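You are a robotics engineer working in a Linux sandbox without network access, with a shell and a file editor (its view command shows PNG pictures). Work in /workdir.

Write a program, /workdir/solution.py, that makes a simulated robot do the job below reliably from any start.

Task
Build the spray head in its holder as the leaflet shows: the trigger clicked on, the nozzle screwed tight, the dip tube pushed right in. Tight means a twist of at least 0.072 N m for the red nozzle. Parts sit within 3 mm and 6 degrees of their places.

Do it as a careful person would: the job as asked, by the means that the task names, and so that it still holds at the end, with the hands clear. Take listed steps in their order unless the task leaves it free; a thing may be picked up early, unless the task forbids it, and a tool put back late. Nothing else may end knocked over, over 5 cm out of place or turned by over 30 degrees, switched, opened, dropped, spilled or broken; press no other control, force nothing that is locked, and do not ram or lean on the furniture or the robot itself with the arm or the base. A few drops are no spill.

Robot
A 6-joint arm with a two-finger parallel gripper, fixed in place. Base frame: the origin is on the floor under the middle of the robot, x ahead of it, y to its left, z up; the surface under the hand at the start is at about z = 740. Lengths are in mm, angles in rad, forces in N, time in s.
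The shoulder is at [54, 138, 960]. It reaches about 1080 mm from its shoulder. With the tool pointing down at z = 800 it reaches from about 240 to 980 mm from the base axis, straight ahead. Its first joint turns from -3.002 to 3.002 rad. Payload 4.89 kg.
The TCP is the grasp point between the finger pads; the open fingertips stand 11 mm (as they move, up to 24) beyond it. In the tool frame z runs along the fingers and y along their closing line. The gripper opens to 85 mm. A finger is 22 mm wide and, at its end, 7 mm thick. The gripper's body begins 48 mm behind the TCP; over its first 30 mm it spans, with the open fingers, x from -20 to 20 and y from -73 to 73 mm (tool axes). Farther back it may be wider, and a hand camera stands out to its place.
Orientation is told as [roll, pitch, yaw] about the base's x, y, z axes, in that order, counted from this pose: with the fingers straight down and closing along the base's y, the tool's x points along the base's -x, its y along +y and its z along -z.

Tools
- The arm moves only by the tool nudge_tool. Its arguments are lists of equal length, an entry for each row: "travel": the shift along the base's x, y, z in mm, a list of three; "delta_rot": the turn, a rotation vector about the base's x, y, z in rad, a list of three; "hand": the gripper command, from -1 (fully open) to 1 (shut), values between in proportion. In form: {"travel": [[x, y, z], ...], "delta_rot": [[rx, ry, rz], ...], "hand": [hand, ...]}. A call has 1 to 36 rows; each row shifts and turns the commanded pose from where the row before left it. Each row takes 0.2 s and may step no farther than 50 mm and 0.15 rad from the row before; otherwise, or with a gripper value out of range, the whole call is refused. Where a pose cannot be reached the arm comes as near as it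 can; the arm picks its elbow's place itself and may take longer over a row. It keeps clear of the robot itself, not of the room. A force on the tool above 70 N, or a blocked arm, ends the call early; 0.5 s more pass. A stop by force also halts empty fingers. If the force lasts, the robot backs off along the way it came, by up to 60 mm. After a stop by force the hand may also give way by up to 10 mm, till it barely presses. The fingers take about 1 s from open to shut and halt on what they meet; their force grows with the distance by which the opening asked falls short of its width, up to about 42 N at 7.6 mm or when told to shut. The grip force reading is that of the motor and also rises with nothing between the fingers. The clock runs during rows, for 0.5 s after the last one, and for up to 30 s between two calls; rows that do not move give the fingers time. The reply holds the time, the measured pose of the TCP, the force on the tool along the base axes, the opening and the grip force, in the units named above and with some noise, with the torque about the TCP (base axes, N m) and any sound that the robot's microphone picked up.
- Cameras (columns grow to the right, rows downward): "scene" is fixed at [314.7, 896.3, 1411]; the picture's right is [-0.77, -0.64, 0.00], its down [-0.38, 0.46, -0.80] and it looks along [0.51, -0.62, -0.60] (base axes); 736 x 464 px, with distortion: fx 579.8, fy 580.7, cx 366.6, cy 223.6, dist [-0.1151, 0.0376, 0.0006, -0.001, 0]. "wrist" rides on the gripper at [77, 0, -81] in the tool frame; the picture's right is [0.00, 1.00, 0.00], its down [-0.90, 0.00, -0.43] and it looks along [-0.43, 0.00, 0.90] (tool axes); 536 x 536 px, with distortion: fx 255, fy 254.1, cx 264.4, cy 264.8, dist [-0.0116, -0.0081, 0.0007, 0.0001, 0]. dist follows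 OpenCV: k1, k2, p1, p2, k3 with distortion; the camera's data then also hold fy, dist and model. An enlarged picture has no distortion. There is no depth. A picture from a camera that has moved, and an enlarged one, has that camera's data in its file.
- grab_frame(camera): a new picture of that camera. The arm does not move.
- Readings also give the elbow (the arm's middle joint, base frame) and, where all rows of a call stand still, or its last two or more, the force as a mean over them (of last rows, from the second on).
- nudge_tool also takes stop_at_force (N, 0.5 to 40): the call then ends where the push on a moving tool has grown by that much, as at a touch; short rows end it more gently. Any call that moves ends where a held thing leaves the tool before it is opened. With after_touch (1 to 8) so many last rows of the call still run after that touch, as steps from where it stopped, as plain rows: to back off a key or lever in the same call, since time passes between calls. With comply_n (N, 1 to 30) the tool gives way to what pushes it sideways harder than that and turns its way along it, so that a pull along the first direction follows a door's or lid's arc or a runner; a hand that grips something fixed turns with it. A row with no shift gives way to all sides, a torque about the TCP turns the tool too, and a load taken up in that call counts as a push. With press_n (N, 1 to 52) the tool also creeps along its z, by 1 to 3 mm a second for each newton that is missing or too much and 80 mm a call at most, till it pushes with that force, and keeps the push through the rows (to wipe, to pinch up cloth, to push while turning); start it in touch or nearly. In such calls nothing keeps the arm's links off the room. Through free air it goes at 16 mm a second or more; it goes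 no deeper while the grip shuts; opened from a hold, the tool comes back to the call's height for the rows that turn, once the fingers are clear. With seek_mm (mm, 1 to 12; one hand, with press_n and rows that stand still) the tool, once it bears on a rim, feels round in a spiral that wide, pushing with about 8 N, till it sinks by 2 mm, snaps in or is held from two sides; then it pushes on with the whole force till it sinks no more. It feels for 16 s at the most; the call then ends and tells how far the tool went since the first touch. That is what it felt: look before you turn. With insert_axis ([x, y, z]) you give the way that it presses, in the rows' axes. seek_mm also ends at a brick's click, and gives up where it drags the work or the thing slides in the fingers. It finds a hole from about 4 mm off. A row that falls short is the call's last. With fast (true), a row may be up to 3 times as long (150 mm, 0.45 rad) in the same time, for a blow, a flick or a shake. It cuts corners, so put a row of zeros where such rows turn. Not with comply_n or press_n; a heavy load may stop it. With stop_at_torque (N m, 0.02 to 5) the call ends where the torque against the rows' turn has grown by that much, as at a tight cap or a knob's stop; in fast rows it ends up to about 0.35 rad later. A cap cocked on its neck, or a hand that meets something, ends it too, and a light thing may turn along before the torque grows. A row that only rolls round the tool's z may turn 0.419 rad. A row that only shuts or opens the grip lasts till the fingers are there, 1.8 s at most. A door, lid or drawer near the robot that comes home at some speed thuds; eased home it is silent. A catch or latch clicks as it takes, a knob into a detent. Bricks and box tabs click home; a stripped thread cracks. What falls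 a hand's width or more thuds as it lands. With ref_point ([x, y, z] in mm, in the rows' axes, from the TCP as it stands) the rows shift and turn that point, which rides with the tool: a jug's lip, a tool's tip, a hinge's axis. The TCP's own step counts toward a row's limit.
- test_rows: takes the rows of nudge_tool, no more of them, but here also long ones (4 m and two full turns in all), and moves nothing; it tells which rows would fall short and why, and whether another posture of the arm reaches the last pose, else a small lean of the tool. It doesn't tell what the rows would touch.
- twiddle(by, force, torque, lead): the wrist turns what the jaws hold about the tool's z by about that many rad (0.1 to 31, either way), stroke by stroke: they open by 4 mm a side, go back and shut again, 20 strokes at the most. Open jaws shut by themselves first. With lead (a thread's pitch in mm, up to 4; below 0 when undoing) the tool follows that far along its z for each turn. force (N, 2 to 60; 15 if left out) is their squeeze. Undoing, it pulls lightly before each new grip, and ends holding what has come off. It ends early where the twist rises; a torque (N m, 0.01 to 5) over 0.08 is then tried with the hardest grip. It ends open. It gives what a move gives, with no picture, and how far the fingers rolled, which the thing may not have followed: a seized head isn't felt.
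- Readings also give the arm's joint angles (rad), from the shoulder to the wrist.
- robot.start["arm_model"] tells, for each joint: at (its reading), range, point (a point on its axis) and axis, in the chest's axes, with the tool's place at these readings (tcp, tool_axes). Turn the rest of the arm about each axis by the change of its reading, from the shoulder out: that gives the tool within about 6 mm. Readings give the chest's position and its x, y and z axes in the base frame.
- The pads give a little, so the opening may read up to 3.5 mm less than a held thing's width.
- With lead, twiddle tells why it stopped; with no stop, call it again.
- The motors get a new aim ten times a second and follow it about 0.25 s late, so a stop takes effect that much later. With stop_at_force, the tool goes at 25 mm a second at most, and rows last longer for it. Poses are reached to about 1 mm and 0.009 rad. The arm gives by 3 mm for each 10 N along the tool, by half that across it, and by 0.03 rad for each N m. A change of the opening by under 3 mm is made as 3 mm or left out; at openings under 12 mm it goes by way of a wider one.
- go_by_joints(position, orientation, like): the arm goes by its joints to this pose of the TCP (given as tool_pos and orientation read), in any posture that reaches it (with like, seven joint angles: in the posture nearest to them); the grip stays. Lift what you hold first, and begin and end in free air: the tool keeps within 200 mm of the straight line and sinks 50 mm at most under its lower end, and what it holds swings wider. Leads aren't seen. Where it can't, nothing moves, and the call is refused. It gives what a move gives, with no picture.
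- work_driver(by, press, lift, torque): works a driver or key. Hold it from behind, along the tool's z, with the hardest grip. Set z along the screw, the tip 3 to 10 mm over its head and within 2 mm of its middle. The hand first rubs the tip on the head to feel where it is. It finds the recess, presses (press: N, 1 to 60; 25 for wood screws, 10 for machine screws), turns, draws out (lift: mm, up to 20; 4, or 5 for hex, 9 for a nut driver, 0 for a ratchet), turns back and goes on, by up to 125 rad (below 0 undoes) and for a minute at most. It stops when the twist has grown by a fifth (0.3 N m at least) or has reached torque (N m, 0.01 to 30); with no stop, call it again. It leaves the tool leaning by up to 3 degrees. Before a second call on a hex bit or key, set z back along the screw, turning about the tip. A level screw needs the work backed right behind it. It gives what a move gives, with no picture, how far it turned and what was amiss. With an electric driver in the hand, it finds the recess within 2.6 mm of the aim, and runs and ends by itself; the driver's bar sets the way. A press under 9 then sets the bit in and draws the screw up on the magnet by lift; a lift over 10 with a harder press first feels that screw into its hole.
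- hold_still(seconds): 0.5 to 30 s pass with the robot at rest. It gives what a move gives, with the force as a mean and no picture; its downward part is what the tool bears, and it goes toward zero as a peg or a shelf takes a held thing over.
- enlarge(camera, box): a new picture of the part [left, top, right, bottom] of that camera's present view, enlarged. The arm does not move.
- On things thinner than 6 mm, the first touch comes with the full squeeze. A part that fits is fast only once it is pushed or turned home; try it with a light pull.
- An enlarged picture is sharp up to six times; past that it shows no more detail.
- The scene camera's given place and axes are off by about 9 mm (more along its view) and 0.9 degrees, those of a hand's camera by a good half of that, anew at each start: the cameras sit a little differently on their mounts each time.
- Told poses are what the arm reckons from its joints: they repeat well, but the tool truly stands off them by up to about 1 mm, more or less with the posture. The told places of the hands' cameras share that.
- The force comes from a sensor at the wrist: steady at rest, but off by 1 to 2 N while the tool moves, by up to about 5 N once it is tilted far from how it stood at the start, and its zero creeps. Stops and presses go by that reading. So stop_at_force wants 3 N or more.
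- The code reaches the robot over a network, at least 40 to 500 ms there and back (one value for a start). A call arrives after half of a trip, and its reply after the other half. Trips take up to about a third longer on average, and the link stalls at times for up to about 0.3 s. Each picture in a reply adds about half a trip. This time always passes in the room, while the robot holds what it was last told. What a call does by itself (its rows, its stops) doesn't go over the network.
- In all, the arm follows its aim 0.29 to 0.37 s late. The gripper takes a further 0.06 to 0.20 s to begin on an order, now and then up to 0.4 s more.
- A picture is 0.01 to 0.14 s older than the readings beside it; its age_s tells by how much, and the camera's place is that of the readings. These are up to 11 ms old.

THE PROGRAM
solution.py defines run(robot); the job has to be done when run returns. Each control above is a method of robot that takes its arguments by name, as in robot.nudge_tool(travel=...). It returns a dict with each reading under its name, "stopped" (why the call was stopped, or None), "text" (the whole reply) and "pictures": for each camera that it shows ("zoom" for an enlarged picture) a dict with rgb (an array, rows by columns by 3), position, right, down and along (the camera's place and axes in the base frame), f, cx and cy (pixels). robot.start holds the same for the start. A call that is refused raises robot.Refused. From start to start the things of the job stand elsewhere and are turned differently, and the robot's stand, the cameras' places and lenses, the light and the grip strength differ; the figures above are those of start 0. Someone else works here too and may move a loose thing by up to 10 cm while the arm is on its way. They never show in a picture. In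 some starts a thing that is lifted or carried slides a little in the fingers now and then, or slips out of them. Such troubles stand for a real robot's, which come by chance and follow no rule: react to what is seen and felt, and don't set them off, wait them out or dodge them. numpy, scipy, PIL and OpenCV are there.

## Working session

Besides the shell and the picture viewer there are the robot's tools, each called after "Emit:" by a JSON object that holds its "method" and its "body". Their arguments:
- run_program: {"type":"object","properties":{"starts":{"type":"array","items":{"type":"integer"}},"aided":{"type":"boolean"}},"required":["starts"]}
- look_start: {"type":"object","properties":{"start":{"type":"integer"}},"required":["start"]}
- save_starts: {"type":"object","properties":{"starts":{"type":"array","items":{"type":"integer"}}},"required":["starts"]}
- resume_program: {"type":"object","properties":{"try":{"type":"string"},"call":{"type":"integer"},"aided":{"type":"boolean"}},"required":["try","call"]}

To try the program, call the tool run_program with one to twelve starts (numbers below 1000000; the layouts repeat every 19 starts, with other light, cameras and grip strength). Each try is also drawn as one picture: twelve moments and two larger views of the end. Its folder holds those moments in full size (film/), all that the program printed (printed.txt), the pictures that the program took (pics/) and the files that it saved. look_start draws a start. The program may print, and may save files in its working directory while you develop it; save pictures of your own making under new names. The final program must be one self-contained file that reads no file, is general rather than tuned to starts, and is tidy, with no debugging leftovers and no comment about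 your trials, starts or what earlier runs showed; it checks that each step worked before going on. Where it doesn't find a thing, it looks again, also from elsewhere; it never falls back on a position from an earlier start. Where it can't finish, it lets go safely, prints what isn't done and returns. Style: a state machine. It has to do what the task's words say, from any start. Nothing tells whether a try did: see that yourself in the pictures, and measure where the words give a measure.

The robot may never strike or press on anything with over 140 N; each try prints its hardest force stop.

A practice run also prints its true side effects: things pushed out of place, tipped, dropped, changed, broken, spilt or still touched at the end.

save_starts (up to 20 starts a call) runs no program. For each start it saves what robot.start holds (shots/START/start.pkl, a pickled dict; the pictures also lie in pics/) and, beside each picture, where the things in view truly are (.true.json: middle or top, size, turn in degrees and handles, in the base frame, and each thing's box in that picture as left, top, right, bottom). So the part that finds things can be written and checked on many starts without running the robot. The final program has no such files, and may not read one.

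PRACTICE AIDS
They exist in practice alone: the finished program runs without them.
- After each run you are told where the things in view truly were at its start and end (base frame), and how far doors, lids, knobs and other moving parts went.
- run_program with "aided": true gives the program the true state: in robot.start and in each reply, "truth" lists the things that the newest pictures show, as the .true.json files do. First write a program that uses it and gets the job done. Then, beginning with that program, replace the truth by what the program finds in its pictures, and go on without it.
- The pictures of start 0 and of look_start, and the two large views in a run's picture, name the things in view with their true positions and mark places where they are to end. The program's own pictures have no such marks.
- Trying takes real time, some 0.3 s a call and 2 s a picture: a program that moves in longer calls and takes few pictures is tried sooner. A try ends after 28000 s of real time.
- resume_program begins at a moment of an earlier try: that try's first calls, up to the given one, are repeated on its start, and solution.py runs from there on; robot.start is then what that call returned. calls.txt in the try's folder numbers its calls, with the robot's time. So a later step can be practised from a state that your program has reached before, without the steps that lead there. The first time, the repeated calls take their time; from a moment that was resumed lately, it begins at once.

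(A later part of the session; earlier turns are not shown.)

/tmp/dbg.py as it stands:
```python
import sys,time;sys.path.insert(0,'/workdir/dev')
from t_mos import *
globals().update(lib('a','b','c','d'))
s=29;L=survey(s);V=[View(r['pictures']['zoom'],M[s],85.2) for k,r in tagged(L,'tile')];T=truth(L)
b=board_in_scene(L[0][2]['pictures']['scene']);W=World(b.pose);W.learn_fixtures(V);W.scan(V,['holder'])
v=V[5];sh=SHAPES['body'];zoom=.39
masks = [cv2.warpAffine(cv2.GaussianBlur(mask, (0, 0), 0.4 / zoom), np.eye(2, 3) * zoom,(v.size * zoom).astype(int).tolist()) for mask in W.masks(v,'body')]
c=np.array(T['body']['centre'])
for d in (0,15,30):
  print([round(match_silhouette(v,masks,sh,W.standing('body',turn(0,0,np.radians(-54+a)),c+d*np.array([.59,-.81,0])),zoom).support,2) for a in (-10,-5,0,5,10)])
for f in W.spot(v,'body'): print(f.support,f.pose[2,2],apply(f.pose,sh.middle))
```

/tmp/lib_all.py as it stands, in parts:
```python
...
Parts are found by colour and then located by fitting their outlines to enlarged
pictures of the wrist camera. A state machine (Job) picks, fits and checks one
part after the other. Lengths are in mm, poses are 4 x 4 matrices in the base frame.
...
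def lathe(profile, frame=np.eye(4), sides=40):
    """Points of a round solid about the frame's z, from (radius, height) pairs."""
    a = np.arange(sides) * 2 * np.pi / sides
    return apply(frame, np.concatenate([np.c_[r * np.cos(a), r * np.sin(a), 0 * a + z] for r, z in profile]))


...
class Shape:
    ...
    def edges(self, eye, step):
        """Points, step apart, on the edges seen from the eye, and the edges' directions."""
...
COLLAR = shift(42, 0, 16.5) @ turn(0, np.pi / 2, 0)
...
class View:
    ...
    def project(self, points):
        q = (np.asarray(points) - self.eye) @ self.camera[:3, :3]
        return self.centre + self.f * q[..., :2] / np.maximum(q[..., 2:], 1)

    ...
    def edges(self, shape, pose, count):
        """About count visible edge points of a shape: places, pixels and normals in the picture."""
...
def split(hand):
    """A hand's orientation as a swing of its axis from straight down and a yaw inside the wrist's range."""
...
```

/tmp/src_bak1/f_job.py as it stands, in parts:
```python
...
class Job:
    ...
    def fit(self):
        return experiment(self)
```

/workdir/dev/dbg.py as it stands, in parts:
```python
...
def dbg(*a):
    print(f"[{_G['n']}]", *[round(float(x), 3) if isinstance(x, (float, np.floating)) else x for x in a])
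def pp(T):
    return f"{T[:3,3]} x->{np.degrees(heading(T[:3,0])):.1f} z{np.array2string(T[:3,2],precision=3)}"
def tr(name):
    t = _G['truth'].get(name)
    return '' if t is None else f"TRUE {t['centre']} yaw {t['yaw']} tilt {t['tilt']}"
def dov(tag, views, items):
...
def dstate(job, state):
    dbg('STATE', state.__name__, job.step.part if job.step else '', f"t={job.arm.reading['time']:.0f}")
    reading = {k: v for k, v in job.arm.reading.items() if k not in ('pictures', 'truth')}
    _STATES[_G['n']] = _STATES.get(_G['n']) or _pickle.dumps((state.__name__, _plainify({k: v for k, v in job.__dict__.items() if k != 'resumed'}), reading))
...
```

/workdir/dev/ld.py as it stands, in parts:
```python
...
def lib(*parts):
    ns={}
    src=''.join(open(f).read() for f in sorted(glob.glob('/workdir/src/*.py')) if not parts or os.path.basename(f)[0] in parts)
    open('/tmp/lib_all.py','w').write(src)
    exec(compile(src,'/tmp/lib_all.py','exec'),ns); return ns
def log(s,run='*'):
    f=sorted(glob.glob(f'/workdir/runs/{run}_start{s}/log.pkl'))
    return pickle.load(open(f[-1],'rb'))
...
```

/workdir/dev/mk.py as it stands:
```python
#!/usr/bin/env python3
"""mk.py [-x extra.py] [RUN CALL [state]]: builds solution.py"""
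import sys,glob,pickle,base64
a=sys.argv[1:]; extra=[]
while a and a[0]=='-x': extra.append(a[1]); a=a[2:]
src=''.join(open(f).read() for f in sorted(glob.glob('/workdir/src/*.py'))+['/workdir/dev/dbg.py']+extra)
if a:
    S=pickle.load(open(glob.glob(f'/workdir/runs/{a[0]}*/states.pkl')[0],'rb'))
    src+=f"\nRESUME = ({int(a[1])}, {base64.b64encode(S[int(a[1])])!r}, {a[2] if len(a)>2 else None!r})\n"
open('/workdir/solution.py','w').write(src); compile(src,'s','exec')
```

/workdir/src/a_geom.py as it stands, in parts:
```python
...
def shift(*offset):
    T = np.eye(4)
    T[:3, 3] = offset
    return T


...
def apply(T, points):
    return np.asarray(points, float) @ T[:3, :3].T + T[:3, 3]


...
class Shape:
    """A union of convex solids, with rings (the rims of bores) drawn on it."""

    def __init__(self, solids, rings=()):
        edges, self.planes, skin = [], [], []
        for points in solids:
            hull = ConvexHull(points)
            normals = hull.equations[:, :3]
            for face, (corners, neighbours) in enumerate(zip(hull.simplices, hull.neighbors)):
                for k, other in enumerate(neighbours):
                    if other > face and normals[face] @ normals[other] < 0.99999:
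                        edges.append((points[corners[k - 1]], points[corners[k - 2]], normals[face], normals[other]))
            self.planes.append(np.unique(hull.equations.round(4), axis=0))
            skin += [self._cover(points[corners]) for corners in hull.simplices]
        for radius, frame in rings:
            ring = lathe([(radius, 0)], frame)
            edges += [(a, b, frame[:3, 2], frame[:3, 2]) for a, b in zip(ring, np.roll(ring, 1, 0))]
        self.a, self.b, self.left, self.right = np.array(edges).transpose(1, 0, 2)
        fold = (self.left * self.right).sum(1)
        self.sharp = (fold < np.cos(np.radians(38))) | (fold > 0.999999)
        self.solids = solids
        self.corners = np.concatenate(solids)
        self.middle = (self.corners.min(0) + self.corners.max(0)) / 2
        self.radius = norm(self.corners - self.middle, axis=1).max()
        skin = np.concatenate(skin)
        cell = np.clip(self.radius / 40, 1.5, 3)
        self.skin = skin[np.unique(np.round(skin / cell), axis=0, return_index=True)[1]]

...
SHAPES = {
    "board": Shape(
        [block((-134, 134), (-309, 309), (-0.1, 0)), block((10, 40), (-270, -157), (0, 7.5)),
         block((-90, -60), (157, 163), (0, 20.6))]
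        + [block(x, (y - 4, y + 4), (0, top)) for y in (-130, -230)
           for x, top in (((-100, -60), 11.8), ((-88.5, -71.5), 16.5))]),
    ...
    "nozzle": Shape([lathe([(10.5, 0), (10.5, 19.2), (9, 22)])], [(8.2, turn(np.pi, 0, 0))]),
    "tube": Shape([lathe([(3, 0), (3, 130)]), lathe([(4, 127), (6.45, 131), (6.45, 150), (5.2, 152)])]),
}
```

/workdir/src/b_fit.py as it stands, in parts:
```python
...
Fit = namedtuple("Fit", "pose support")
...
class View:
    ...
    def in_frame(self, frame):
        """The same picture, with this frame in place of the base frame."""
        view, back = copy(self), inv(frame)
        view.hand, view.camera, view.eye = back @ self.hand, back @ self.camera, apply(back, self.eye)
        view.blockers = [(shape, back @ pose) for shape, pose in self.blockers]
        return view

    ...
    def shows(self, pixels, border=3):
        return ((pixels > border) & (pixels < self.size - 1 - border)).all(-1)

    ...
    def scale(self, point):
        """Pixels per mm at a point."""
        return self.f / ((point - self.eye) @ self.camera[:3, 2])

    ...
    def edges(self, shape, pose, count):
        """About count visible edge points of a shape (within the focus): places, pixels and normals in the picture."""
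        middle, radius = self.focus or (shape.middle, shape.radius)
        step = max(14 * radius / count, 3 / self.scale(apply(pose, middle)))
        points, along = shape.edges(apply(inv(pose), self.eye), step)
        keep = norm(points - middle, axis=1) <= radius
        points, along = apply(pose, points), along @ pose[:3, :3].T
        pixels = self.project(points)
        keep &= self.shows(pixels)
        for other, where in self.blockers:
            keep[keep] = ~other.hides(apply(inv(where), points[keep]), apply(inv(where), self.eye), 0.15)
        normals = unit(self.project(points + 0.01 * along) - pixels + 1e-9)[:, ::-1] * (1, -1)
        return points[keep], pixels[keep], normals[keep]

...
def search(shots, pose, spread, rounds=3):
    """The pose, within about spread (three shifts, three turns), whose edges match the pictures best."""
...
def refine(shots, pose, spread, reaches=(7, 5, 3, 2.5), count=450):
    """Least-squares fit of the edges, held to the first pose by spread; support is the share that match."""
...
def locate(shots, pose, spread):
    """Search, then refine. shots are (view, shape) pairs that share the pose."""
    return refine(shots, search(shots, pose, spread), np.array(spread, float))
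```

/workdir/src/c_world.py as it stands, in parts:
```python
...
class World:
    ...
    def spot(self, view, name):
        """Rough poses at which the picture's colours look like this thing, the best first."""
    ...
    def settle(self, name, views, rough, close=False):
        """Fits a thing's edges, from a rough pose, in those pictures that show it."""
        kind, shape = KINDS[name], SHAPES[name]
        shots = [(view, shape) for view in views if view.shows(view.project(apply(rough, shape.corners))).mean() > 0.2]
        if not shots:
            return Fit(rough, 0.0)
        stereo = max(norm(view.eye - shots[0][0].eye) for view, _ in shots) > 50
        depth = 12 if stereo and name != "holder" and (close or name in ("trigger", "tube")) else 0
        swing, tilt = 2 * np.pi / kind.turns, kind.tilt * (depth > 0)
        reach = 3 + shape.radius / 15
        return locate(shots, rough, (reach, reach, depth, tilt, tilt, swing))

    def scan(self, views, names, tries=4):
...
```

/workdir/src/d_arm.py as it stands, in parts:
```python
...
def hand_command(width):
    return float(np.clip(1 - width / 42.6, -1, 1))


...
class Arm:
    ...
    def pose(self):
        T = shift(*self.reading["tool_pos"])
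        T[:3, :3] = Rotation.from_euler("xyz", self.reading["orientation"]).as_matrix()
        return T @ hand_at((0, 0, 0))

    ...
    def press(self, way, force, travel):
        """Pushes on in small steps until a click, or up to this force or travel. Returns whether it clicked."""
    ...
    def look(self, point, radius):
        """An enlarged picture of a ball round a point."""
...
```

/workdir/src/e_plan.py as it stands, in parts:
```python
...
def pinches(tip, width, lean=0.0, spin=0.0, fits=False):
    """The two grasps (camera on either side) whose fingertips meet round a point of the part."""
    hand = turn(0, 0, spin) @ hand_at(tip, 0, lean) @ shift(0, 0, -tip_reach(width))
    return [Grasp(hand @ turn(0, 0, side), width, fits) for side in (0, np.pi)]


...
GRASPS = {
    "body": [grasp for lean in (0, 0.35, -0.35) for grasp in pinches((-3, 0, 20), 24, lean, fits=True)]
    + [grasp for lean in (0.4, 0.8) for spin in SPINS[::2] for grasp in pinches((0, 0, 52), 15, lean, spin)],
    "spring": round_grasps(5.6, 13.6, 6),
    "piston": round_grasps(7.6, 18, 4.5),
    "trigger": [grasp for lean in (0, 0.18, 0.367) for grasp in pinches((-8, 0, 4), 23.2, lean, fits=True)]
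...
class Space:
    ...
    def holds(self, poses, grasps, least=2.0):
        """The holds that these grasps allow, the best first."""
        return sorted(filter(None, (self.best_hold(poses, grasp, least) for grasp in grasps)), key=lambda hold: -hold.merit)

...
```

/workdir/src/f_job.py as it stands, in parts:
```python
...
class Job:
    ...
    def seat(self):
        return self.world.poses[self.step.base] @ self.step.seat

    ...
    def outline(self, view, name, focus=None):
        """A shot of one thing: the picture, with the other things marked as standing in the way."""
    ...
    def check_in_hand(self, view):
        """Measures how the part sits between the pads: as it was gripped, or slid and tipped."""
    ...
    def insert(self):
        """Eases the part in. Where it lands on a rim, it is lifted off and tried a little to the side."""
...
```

View /tmp/a.jpg

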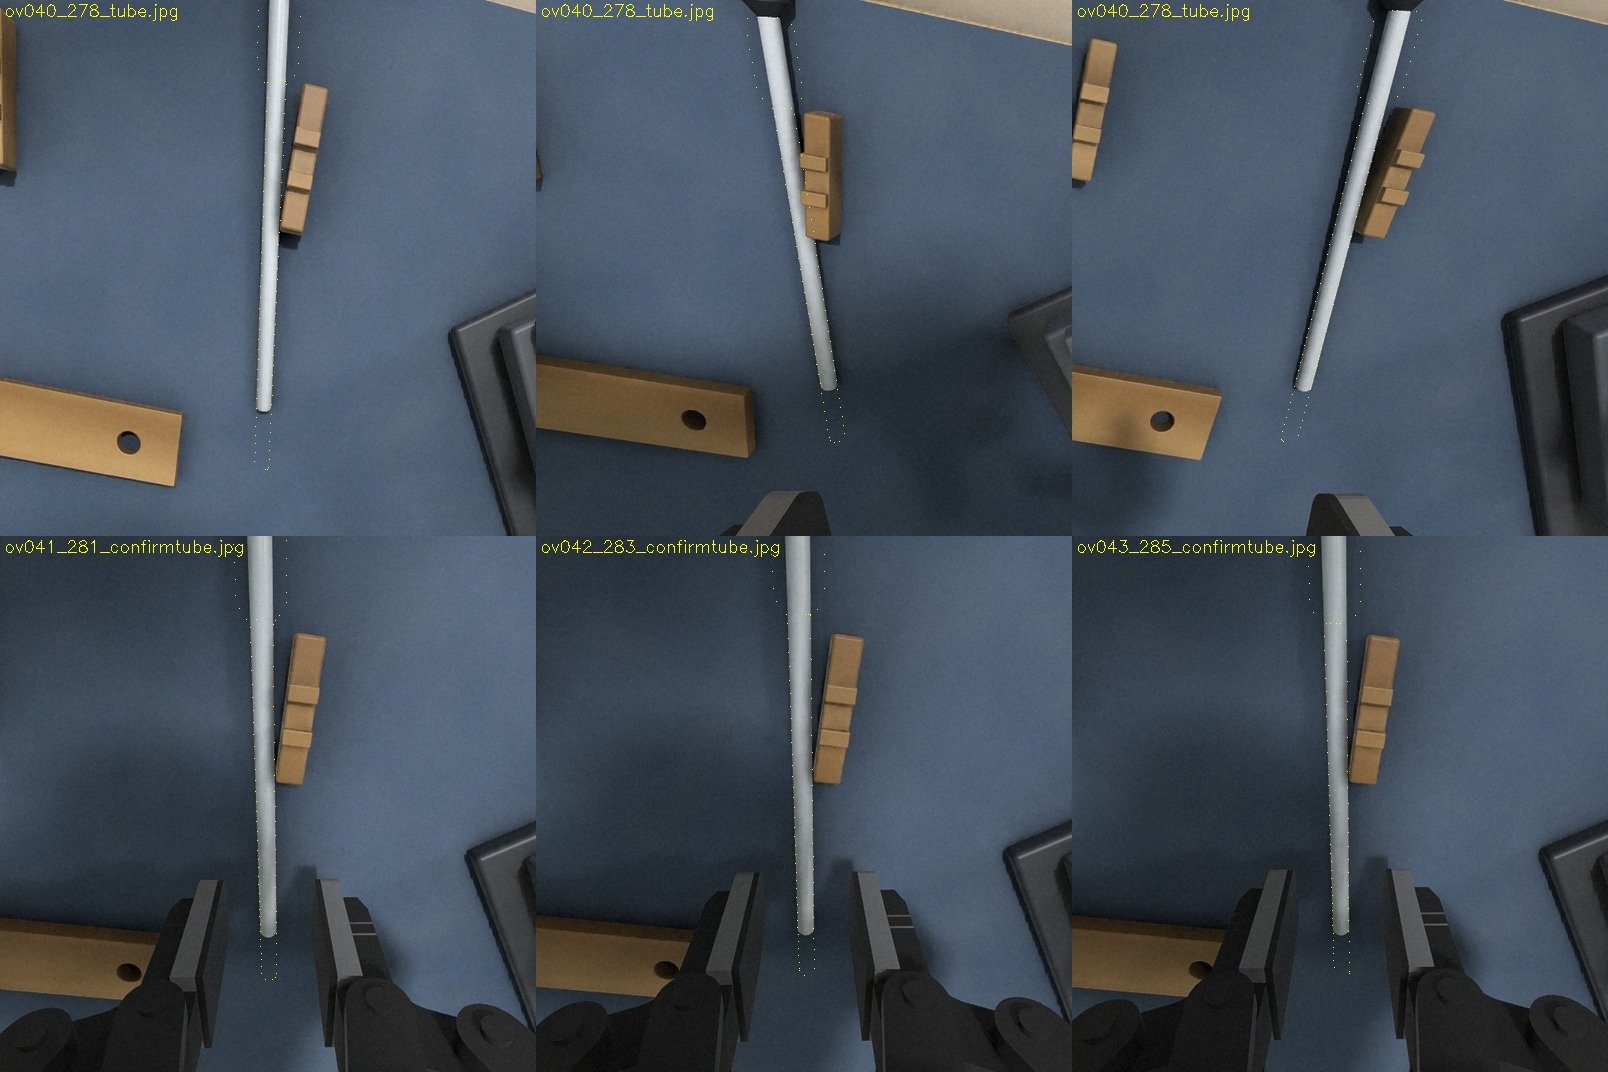

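```bash
cd /workdir; cat > dev/ld2.py <<'E'
import pickle,glob,sys,os,numpy as np,cv2
def full():
    ns={}
    src=''.join(open(f).read() for f in sorted(glob.glob('/workdir/src/*.py'))+['/workdir/dev/dbg.py'])
    open('/tmp/lib_all.py','w').write(src)
    exec(compile(src,'/tmp/lib_all.py','exec'),ns); return ns
class Try:
    def __init__(s,ns,run):
        s.ns=ns; s.dir=glob.glob(f'/workdir/runs/{run}')[0]
        s.L=pickle.load(open(s.dir+'/log.pkl','rb')); s.S=pickle.load(open(s.dir+'/states.pkl','rb'))
        s.off=min(s.S)
    def job(s,n):
        name,data,reading=pickle.loads(s.S[n]); job=object.__new__(s.ns['Job']); job.__dict__.update(s.ns['_revive'](data)); job.arm.reading=reading
        s.mount=job.arm.mount
        return job
    def rec(s,n): return s.L[n-s.off][2]
    def view(s,n):
        w=[x[2]['width'] for x in s.L[:n-s.off+1] if 'width' in x[2]][-1]
        return s.ns['View'](s.rec(n)['pictures']['zoom'],s.mount,w)
    def truth(s,n,name):
        for x in s.L[:n-s.off+1][::-1]:
            for t in x[2].get('truth') or []:
                if t['name'].split()[-1]==name: return t
def draw(v,items,box=None,k=1,count=600):
    im=np.ascontiguousarray(v.rgb)
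    x0,y0,x1,y1=box or (0,0,*v.size)
    im=cv2.resize(im[y0:y1,x0:x1],None,fx=k,fy=k,interpolation=cv2.INTER_CUBIC)
    for it in items:
        px=v.edges(it[0],it[1],count)[1] if not isinstance(it,np.ndarray) else v.project(it)
        for u,w in px: cv2.circle(im,(int(round((u-x0+.5)*k-.5)),int(round((w-y0+.5)*k-.5))),1 if k>1 else 0,(255,255,0),-1)
    return im[...,::-1]
E
python3 - <<'E'
import sys; sys.path.insert(0,'/workdir/dev')
from ld2 import *
ns=full(); globals().update(ns)
T=Try(ns,'016_start6'); job=T.job(297); B=job.world.poses['body']
print(pp(B), pp(inv(job.world.poses['holder'])@B))
ims=[]
for n,box in ((293,(180,200,350,370)),(300,(180,200,350,370)),(324,(130,0,300,170))):
    v=T.view(n)
    ims.append(draw(v,[lathe([(r,z)],B@COLLAR,24) for r,z in ((3.1,22),(6.5,22),(16.45,22))],box,3))
raw=[draw(T.view(n),[],box,3) for n,box in ((293,(180,200,350,370)),(300,(180,200,350,370)),(324,(130,0,300,170)))]
cv2.imwrite('/tmp/a.jpg',np.vstack([np.hstack(ims),np.hstack(raw)]))
for s in range(19,38):
    import json
    f=glob.glob(f'/workdir/runs/00[67]_start{s}/log.pkl')[0]
    t={x['name'].split()[-1]:x for x in pickle.load(open(f,'rb'))[0][2]['truth']}
    print(s%19,[ (k,t[k]['centre'],t[k]['yaw']) for k in('holder','tube') if k in t])
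E
```

```text
[571.73 306.72 773.74] x->35.8 z[ 0.001 -0.001  1.   ] [-77.29   0.81  24.77] x->-0.1 z[ 0.    -0.002  1.   ]
0 [('holder', [768.0, 337.0, 772.0], 44.0), ('tube', [679.0, 194.0, 757.0], -170.0)]
1 [('holder', [586.0, 299.0, 772.0], 125.0), ('tube', [539.0, 62.0, 762.0], 46.0)]
2 [('holder', [735.0, 361.0, 772.0], 93.0), ('tube', [585.0, 76.0, 752.0], 120.0)]
3 [('holder', [590.0, 320.0, 772.0], -90.0), ('tube', [489.0, 179.0, 766.0], 82.0)]
4 [('holder', [620.0, 342.0, 772.0], 89.0), ('tube', [517.0, 158.0, 752.0], 175.0)]
5 [('holder', [574.0, 315.0, 772.0], -61.0), ('tube', [466.0, 173.0, 752.0], -174.0)]
6 [('holder', [634.0, 350.0, 772.0], 36.0), ('tube', [541.0, 182.0, 754.0], -172.0)]
7 [('holder', [790.0, 420.0, 772.0], -90.0), ('tube', [660.0, 188.0, 754.0], 106.0)]
8 [('holder', [699.0, 351.0, 772.0], -78.0), ('tube', [590.0, 138.0, 764.0], -90.0)]
9 [('holder', [694.0, 381.0, 772.0], -79.0), ('tube', [572.0, 84.0, 765.0], 71.0)]
10 [('holder', [534.0, 311.0, 772.0], -18.0), ('tube', [466.0, 139.0, 752.0], 147.0)]
11 [('holder', [637.0, 264.0, 772.0], -106.0), ('tube', [496.0, 163.0, 754.0], -109.0)]
12 [('holder', [711.0, 327.0, 772.0], 27.0), ('tube', [610.0, 130.0, 753.0], 8.0)]
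13 [('holder', [576.0, 338.0, 772.0], -95.0), ('tube', [443.0, 327.0, 753.0], -79.0)]
14 [('holder', [672.0, 399.0, 772.0], -60.0), ('tube', [614.0, 251.0, 753.0], -2.0)]
15 [('holder', [638.0, 353.0, 772.0], -91.0), ('tube', [475.0, 204.0, 750.0], 76.0)]
16 [('holder', [628.0, 261.0, 772.0], 38.0), ('tube', [495.0, 72.0, 754.0], 98.0)]
17 [('holder', [740.0, 370.0, 772.0], -90.0), ('tube', [568.0, 195.0, 745.0], -91.0)]
18 [('holder', [657.0, 324.0, 772.0], 85.0), ('tube', [537.0, 118.0, 754.0], 13.0)]
```

View /tmp/a.jpg

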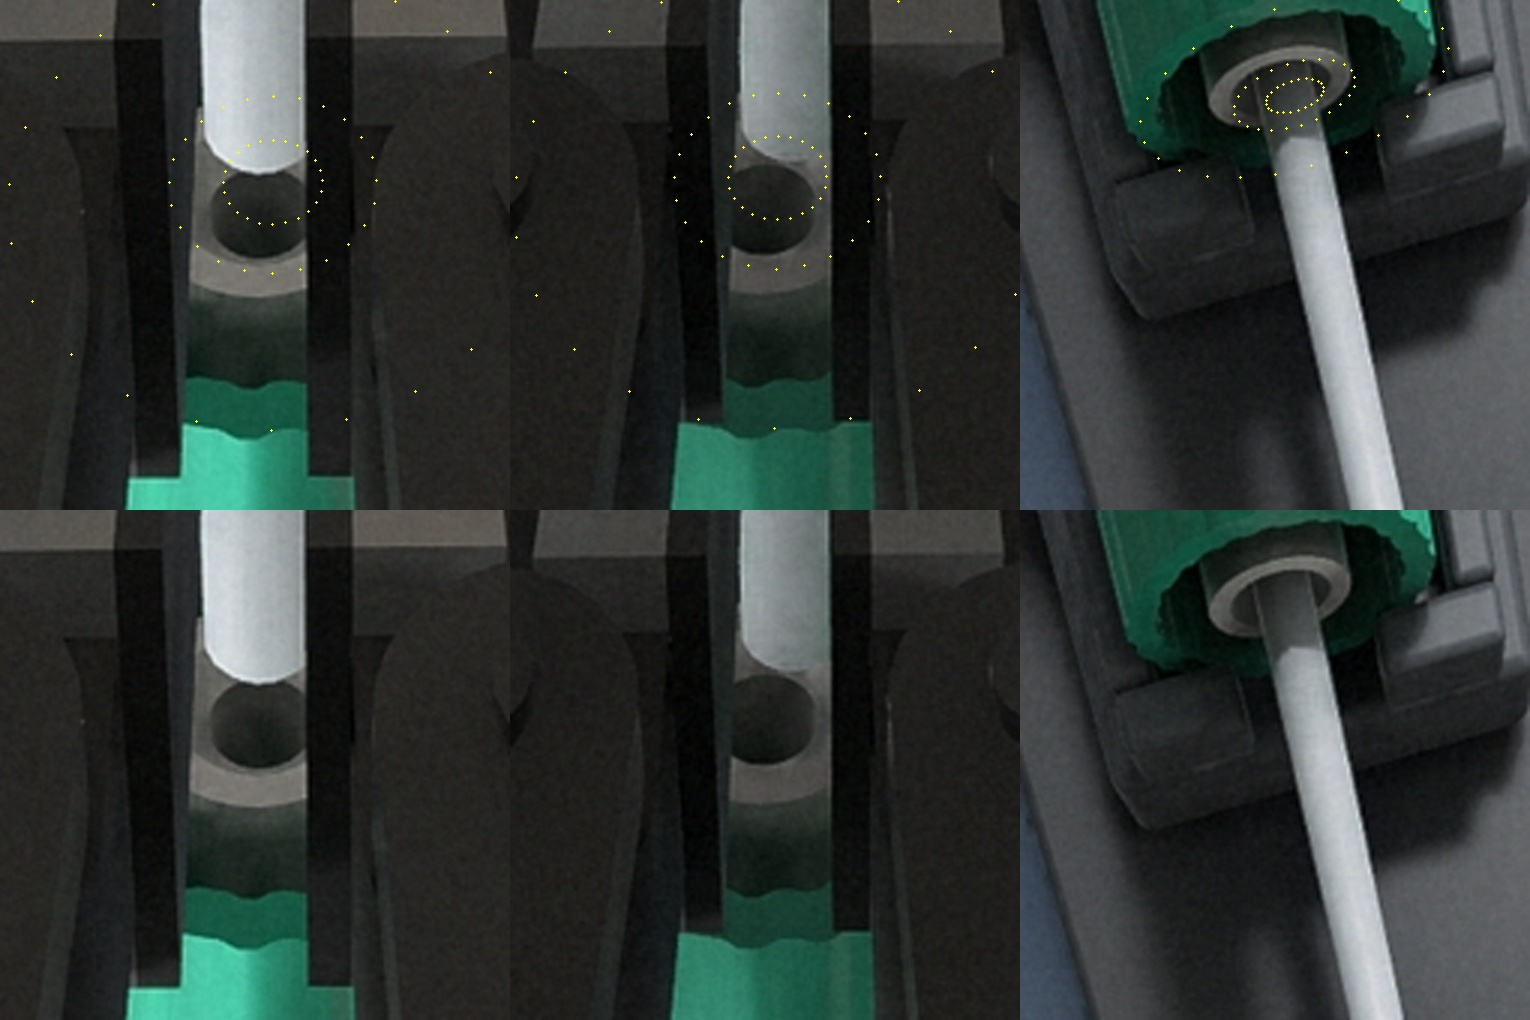

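```bash
cd /workdir; python3 - <<'E'
import re
def sub(f,a,b,n=1):
    s=open(f).read(); assert s.count(a)>=1,(f,a); s=s.replace(a,b) if n==0 else s.replace(a,b,n); open(f,'w').write(s)
g='src/a_geom.py'
sub(g,'''    """A union of convex solids, with rings (the rims of bores) drawn on it."""

    def __init__(self, solids, rings=()):''','''    """A union of convex solids, with rings (the rims of bores) drawn on it.

    The ends (balls: middle, radius) of a long thing count more in a fit, for only they tell where it lies lengthwise.
    """

    def __init__(self, solids, rings=(), ends=()):''')
sub(g,"        self.solids = solids\n","        self.solids, self.ends = solids, list(ends)\n")
sub(g,'''lathe([(4, 127), (6.45, 131), (6.45, 150), (5.2, 152)])]),''','''lathe([(4, 127), (6.45, 131), (6.45, 150), (5.2, 152)])],
                  ends=[((0, 0, 1), 7), ((0, 0, 139), 16)]),''')
b='src/b_fit.py'
sub(b,'''        middle, radius = self.focus or (shape.middle, shape.radius)
        step = max(14 * radius / count, 3 / self.scale(apply(pose, middle)))
        points, along = shape.edges(apply(inv(pose), self.eye), step)
        keep = norm(points - middle, axis=1) <= radius
        points, along = apply(pose, points), along @ pose[:3, :3].T
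        pixels = self.project(points)
        keep &= self.shows(pixels)
''','''        samples = []
        for middle, radius in [self.focus] if self.focus else [(shape.middle, shape.radius)] + shape.ends:
            step = max(14 * radius / count, 3 / self.scale(apply(pose, middle)))
            points, along = shape.edges(apply(inv(pose), self.eye), step)
            samples.append(np.c_[points, along][norm(points - middle, axis=1) <= radius])
        samples = np.concatenate(samples)
        points, along = apply(pose, samples[:, :3]), samples[:, 3:] @ pose[:3, :3].T
        pixels = self.project(points)
        keep = self.shows(pixels)
''')
sub(b,'''    return refine(shots, search(shots, pose, spread), np.array(spread, float))
''','''    return refine(shots, search(shots, pose, spread), np.array(spread, float))


def slide(shots, pose, reach):
    """The pose, moved along its own z by up to reach, whose edges match the pictures best."""
    fits = [refine(shots, pose @ shift(0, 0, along), np.zeros(6), (3,), 150) for along in np.arange(-reach, reach + 1, 2)]
    return max(fits, key=lambda fit: fit.support).pose
''')
w='src/c_world.py'
sub(w,'''        return locate(shots, rough, (reach, reach, depth, tilt, tilt, swing))
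''','''        fit = locate(shots, rough, (reach, reach, depth, tilt, tilt, swing))
        if shape.ends:
            return locate(shots, slide(shots, fit.pose, 36), (2, 2, depth / 6, tilt / 6, tilt / 6, 0.02))
        return fit
''')
E
cat > dev/t_tube.py <<'E'
import sys,time; sys.path.insert(0,'/workdir/dev')
from ld2 import *
ns=full(); globals().update(ns)
for run,st,calls in (('016_start6',271,(274,276,278)),('016_start21',243,(246,248,250)),('016_start23',249,(252,254,256))):
    T=Try(ns,run); job=T.job(st); W=job.world
    views=[T.view(n) for n in calls]; wide=T.view(st+2)
    t=T.truth(calls[-1],'tube'); print(run,t['centre'],t['yaw'],W.middle('tube'))
    t0=time.time(); f=W.settle('tube',[wide],W.poses['tube']); print(' wide',round(f.support,2),apply(f.pose,(0,0,76)),time.time()-t0)
    for r in sorted(W.spot(views[0],'tube'),key=lambda f:-f.support)[:4]+[Fit(W.poses['tube'],0)]:
        t0=time.time(); f=W.settle('tube',views,r.pose,True); print('  ',round(f.support,2),apply(f.pose,(0,0,76)),f.pose[:3,2],round(time.time()-t0,1))
E
python3 dev/t_tube.py
```

```text
016_start6 [541.0, 182.0, 754.0] -172.0 [569.16 186.35 753.72]
 wide 0.87 [540.56 182.15 753.09] 0.43371129035949707
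   0.7 [538.9  182.36 754.36] [ 0.99  0.14 -0.03] 1.5
   0.75 [539.3  181.57 752.49] [-0.99 -0.16 -0.  ] 0.6
   0.69 [532.4  181.42 754.6 ] [ 0.99  0.14 -0.02] 0.6
016_start21 [584.0, 75.0, 752.0] 120.0 [584.39  74.21 752.4 ]
 wide 0.92 [583.73  74.08 752.4 ] 0.23601150512695312
   0.92 [584.27  74.27 752.57] [-0.5   0.86 -0.08] 1.0
   0.69 [584.22  74.24 751.41] [ 0.5  -0.86  0.03] 0.9
   0.93 [584.26  74.3  752.55] [-0.5   0.86 -0.08] 0.8
   0.63 [583.82  74.38 743.6 ] [ 0.49 -0.87 -0.08] 0.9
   0.69 [584.26  74.2  751.34] [ 0.5  -0.86  0.03] 0.6
016_start23 [517.0, 158.0, 752.0] 175.0 [516.94 158.92 753.72]
 wide 0.93 [518.92 158.63 753.72] 0.2403240203857422
   0.7 [517.99 158.79 752.98] [ 1.   -0.09 -0.03] 1.2
   0.85 [517.74 158.83 753.37] [-1.    0.09 -0.  ] 1.0
   0.87 [517.63 158.84 753.39] [-1.    0.09 -0.  ] 0.9
```

```bash
cd /workdir; cat > dev/ed.py <<'E'
def sub(f,a,b,n=1):
    f={'a':'src/a_geom.py','b':'src/b_fit.py','c':'src/c_world.py','d':'src/d_arm.py','e':'src/e_plan.py','f':'src/f_job.py'}.get(f,f)
    s=open(f).read(); assert s.count(a)>=1,(f,a)
    assert n!=1 or s.count(a)==1,('ambiguous',f,a)
    open(f,'w').write(s.replace(a,b))
E
python3 - <<'E'
import sys; sys.path.insert(0,'dev')
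from ed import sub
sub('e','''    "tube": [grasp for along in (58, 52, 65, 25, 38, 80, 95, 110)
             for grasp in pinches((3, 0, along), 6, np.pi / 2, fits=50 < along < 67)],''',
'''    "tube": [grasp for along in (49, 25, 37, 62, 76, 93, 110)
             for grasp in pinches((3, 0, along), 6, np.pi / 2, fits=along == 49)],''')
sub('f','shift(0, 0, 8.4), 13.6, 5, None)','shift(0, 0, 8.4), 27, 5, None)')
sub('f','''        return [place._replace(pose=inv(lifted) @ place.pose)
                for place in space.holds(poses, [grasp for grasp in grasps if grasp.fits], 1.0)]''',
'''        places = space.holds(poses, [grasp for grasp in grasps if grasp.fits], 1.0)
        if self.step.part == "tube":  # the camera sees most from the filter's side
            places = [place for place in places if place.grasp.hand[2, 0] > 0] or places
        return [place._replace(pose=inv(lifted) @ place.pose) for place in places]''')
sub('f','''        seen, shape = self.outline(view, name)
        shots = [(seen.in_frame(view.hand), shape)]
''','''        shape = SHAPES[name]
        views = [self.arm.look(apply(self.arm.pose @ self.held, end), radius + 12) for end, radius in shape.ends] or [view]
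        shots = [(self.outline(view, name)[0].in_frame(view.hand), shape) for view in views]
''')
sub('f',"dov('hand' + name, [shots[0][0]], [(shape, fit.pose)])","dov('hand' + name, [s[0] for s in shots], [(shape, fit.pose)])")
sub('f','lift = 14 if step.part == "tube" else 5','lift = 40 if step.part == "tube" else 5')
sub('f','45 if step.part in ("body", "tube", "trigger") else 30, measure)','{"body": 45, "trigger": 45, "tube": 130}.get(step.part, 30), measure)')
E
python3 - <<'E'
import sys; sys.path.insert(0,'/workdir/dev')
from ld2 import *
ns=full(); globals().update(ns)
for g in GRASPS['tube'][:2]: print(g.hand.round(2))
E
cat > dev/x4.py <<'E'

def x_nozzle(self):
    arm = self.arm
    for k in range(2):
        arm.reading = arm.robot.twiddle(by=25, force=15, torque=0.1, lead=2); arm.aim = arm.pose
        dbg('twiddled', {k: arm.reading.get(k) for k in ('stopped', 'heard', 'fingers rolled', 'strokes', 'ft_torque', 'width')}, self.out)
        if arm.reading['stopped']: break
    arm.command = hand_command(arm.width)
    dstate(self, self.release)
    return self.release

def x_tube(self):
    arm = self.arm; way = -self.seat[:3, 2]
    dbg('clicked', arm.press(way, 32, 16), self.out, tr('tube'), tr('holder'))
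    self.check_in_hand(None)
    dbg('out now', self.out, tr('tube'), tr('holder'))
    return self.release
E
python3 dev/mk.py -x dev/x4.py 016_start6 271
```

```text
[[  0.     0.     1.   -20.77]
 [  0.     1.     0.     0.  ]
 [ -1.     0.     0.    49.  ]
 [  0.     0.     0.     1.  ]]
[[ -0.    -0.     1.   -20.77]
 [  0.    -1.     0.     0.  ]
 [  1.     0.     0.    49.  ]
 [  0.     0.     0.     1.  ]]
```

Emit:
{"method": "resume_program", "body": {"try": "016_start6", "call": 271, "aided": true}}

```text
start 6: the program ran to its end; ended at 630 s after 95 calls; force stops 0; side effects: none; picture: runs/017_start6/film.png
truly, at the start (base frame, mm): spray head holder middle [634.0, 350.0, 772.0], turned 36.0 degrees; pump body middle [639.0, 610.0, 785.0], turned 179.0 degrees; steel spring middle [610.0, 44.0, 756.0], turned 6.0 degrees; blue piston middle [741.0, 159.0, 761.0], turned -18.0 degrees; orange swirl pin middle [602.0, 115.0, 759.0], turned -53.0 degrees; white dip tube middle [541.0, 182.0, 754.0], turned -172.0 degrees; green trigger middle [529.0, 554.0, 757.0], turned 81.0 degrees; red nozzle middle [672.0, 70.0, 760.0], turned 20.0 degrees; blue work board middle [613.0, 321.0, 755.0], turned -90.0 degrees; leaflet middle [891.0, 269.0, 873.0], turned -84.0 degrees
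truly, at the end (base frame, mm): spray head holder middle [623.0, 343.0, 772.0], turned 36.0 degrees; pump body middle [581.0, 311.0, 809.0], turned 36.0 degrees; blue piston middle [581.0, 311.0, 819.0], turned 2.0 degrees; white dip tube middle [663.0, 370.0, 789.0], turned 36.0 degrees; green trigger middle [587.0, 316.0, 834.0], turned 35.0 degrees; red nozzle middle [561.0, 297.0, 844.0], turned 25.0 degrees; leaflet middle [891.0, 269.0, 873.0], turned -84.0 degrees; blue work board middle [612.0, 321.0, 755.0], turned -90.0 degrees

[330] press [-1.  -0.4 -0.2] 0.589 [0.7 0.2 1.8] [0.08, -0.12, 0.0] 5.9
[331] press [-1.6 -1.5 -0.1] 0.073 [-0.3  0.7  0.6] [-0.02, -0.02, 0.02] 5.9
[332] press [-2.  -1.6  0.2] 3.868 [3.3 2.2 0.1] [0.0, -0.06, 0.04] 5.9
[333] press [-2.1 -1.5 -0.1] 4.787 [4.  2.8 0.4] [-0.02, -0.04, 0.03] 5.9
[334] press [-2.1 -1.5 -0.1] 4.404 [3.6 2.7 0.3] [-0.01, -0.08, 0.02] 5.9
[335] press [-2.3 -1.8  1.5] 7.007 [5.8 4.1 0.5] [0.08, -0.18, 0.02] 5.9
[336] press [-2.3 -2.2  1.3] 10.219 [8.1 6.4 1.2] [0.08, -0.16, 0.0] 5.9
[337] press [-2.4 -2.2  1.2] 9.675 [7.5 6.3 1.4] [0.06, -0.2, 0.0] 5.9
[338] press [-2.7 -2.1  2. ] 11.308 [9.3 6.6 1. ] [0.14, -0.22, 0.01] 5.9
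[339] press [-3.5 -2.7  2. ] 12.043 [9.7 7.3 1.7] [0.11, -0.14, -0.01] 5.9
[340] press [-4.4 -3.5  2. ] 12.205 [9.9 7.3 1.8] [0.14, -0.12, -0.02] 5.9
[341] press [-4.8 -3.6  1.8] 12.493 [10.4  7.1  1.9] [0.11, -0.11, 0.0] 5.9
[342] press [-5.6 -4.4  1.4] 12.403 [10.   7.5  1.5] [0.09, -0.13, 0.0] 5.9
[343] press [-6.6 -5.4  1.1] 11.205 [9.1 6.7 1.8] [0.14, -0.11, -0.02] 5.9
[344] press [-6.7 -5.5  1. ] 10.889 [9.  6.3 1.5] [0.14, -0.07, -0.01] 5.9
[345] press [-7.7 -6.2  0.8] 10.638 [8.4 6.7 1.7] [0.08, -0.13, -0.02] 5.9
[346] press [-7.9 -6.4  1.3] 11.521 [9.2 7.1 1.6] [0.07, -0.18, 0.0] 5.9
[347] press [-8.  -6.5  1.3] 11.367 [9.3 6.7 1.5] [0.09, -0.12, -0.01] 5.9
[348] press [-8.9 -7.3  1.1] 11.102 [8.9 6.8 1.5] [0.13, -0.17, -0.01] 5.9
[349] press [-9.9 -8.4  0.6] 10.476 [8.2 6.7 1.8] [0.06, -0.09, -0.04] 5.9
[350] press [-10.8  -8.4   1. ] 10.867 [8.9 6.4 1.5] [0.11, -0.15, -0.01] 5.9
[351] press [-10.9  -8.4   1. ] 10.786 [8.8 6.4 1.3] [0.08, -0.13, -0.01] 5.9
[352] press [-12.1  -9.8   1.1] 10.395 [8.1 6.7 1.7] [0.04, -0.14, -0.02] 5.9
[353] press [-12.1 -10.    0.7] 10.998 [8.7 6.9 1.8] [0.12, -0.14, -0.03] 5.9
[354] press [-12.9 -10.    1.4] 11.875 [10.   6.6  1.5] [0.14, -0.09, -0.01] 5.9
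[355] clicked False -13.05 TRUE [663.0, 370.0, 789.0] yaw 36.0 tilt 1 TRUE [623.0, 343.0, 772.0] yaw 36.0 tilt 0
[357] in hand tube 0.84 [-1.06  0.01  0.  ] [ 0.  0. -0.]
[357] in hand tube 0.74 [ 0.04  0.21 -4.07] [ 0.01 -0.09 -0.  ]
[357] out now -14.111 TRUE [663.0, 370.0, 789.0] yaw 36.0 tilt 1 TRUE [623.0, 343.0, 772.0] yaw 36.0 tilt 0
[357] STATE release tube t=613
[360] STATE inspect tube t=619
[366] AFTER tube 0.748 [-0.29 -0.09 -7.07] x->1.5 z[ 0.    -0.002  1.   ] TRUE [663.0, 370.0, 789.0] yaw 36.0 tilt 0 TRUE [581.0, 311.0, 809.0] yaw 36.0 tilt 0
[366] STATE finish  t=630
done: the spray head is built
```

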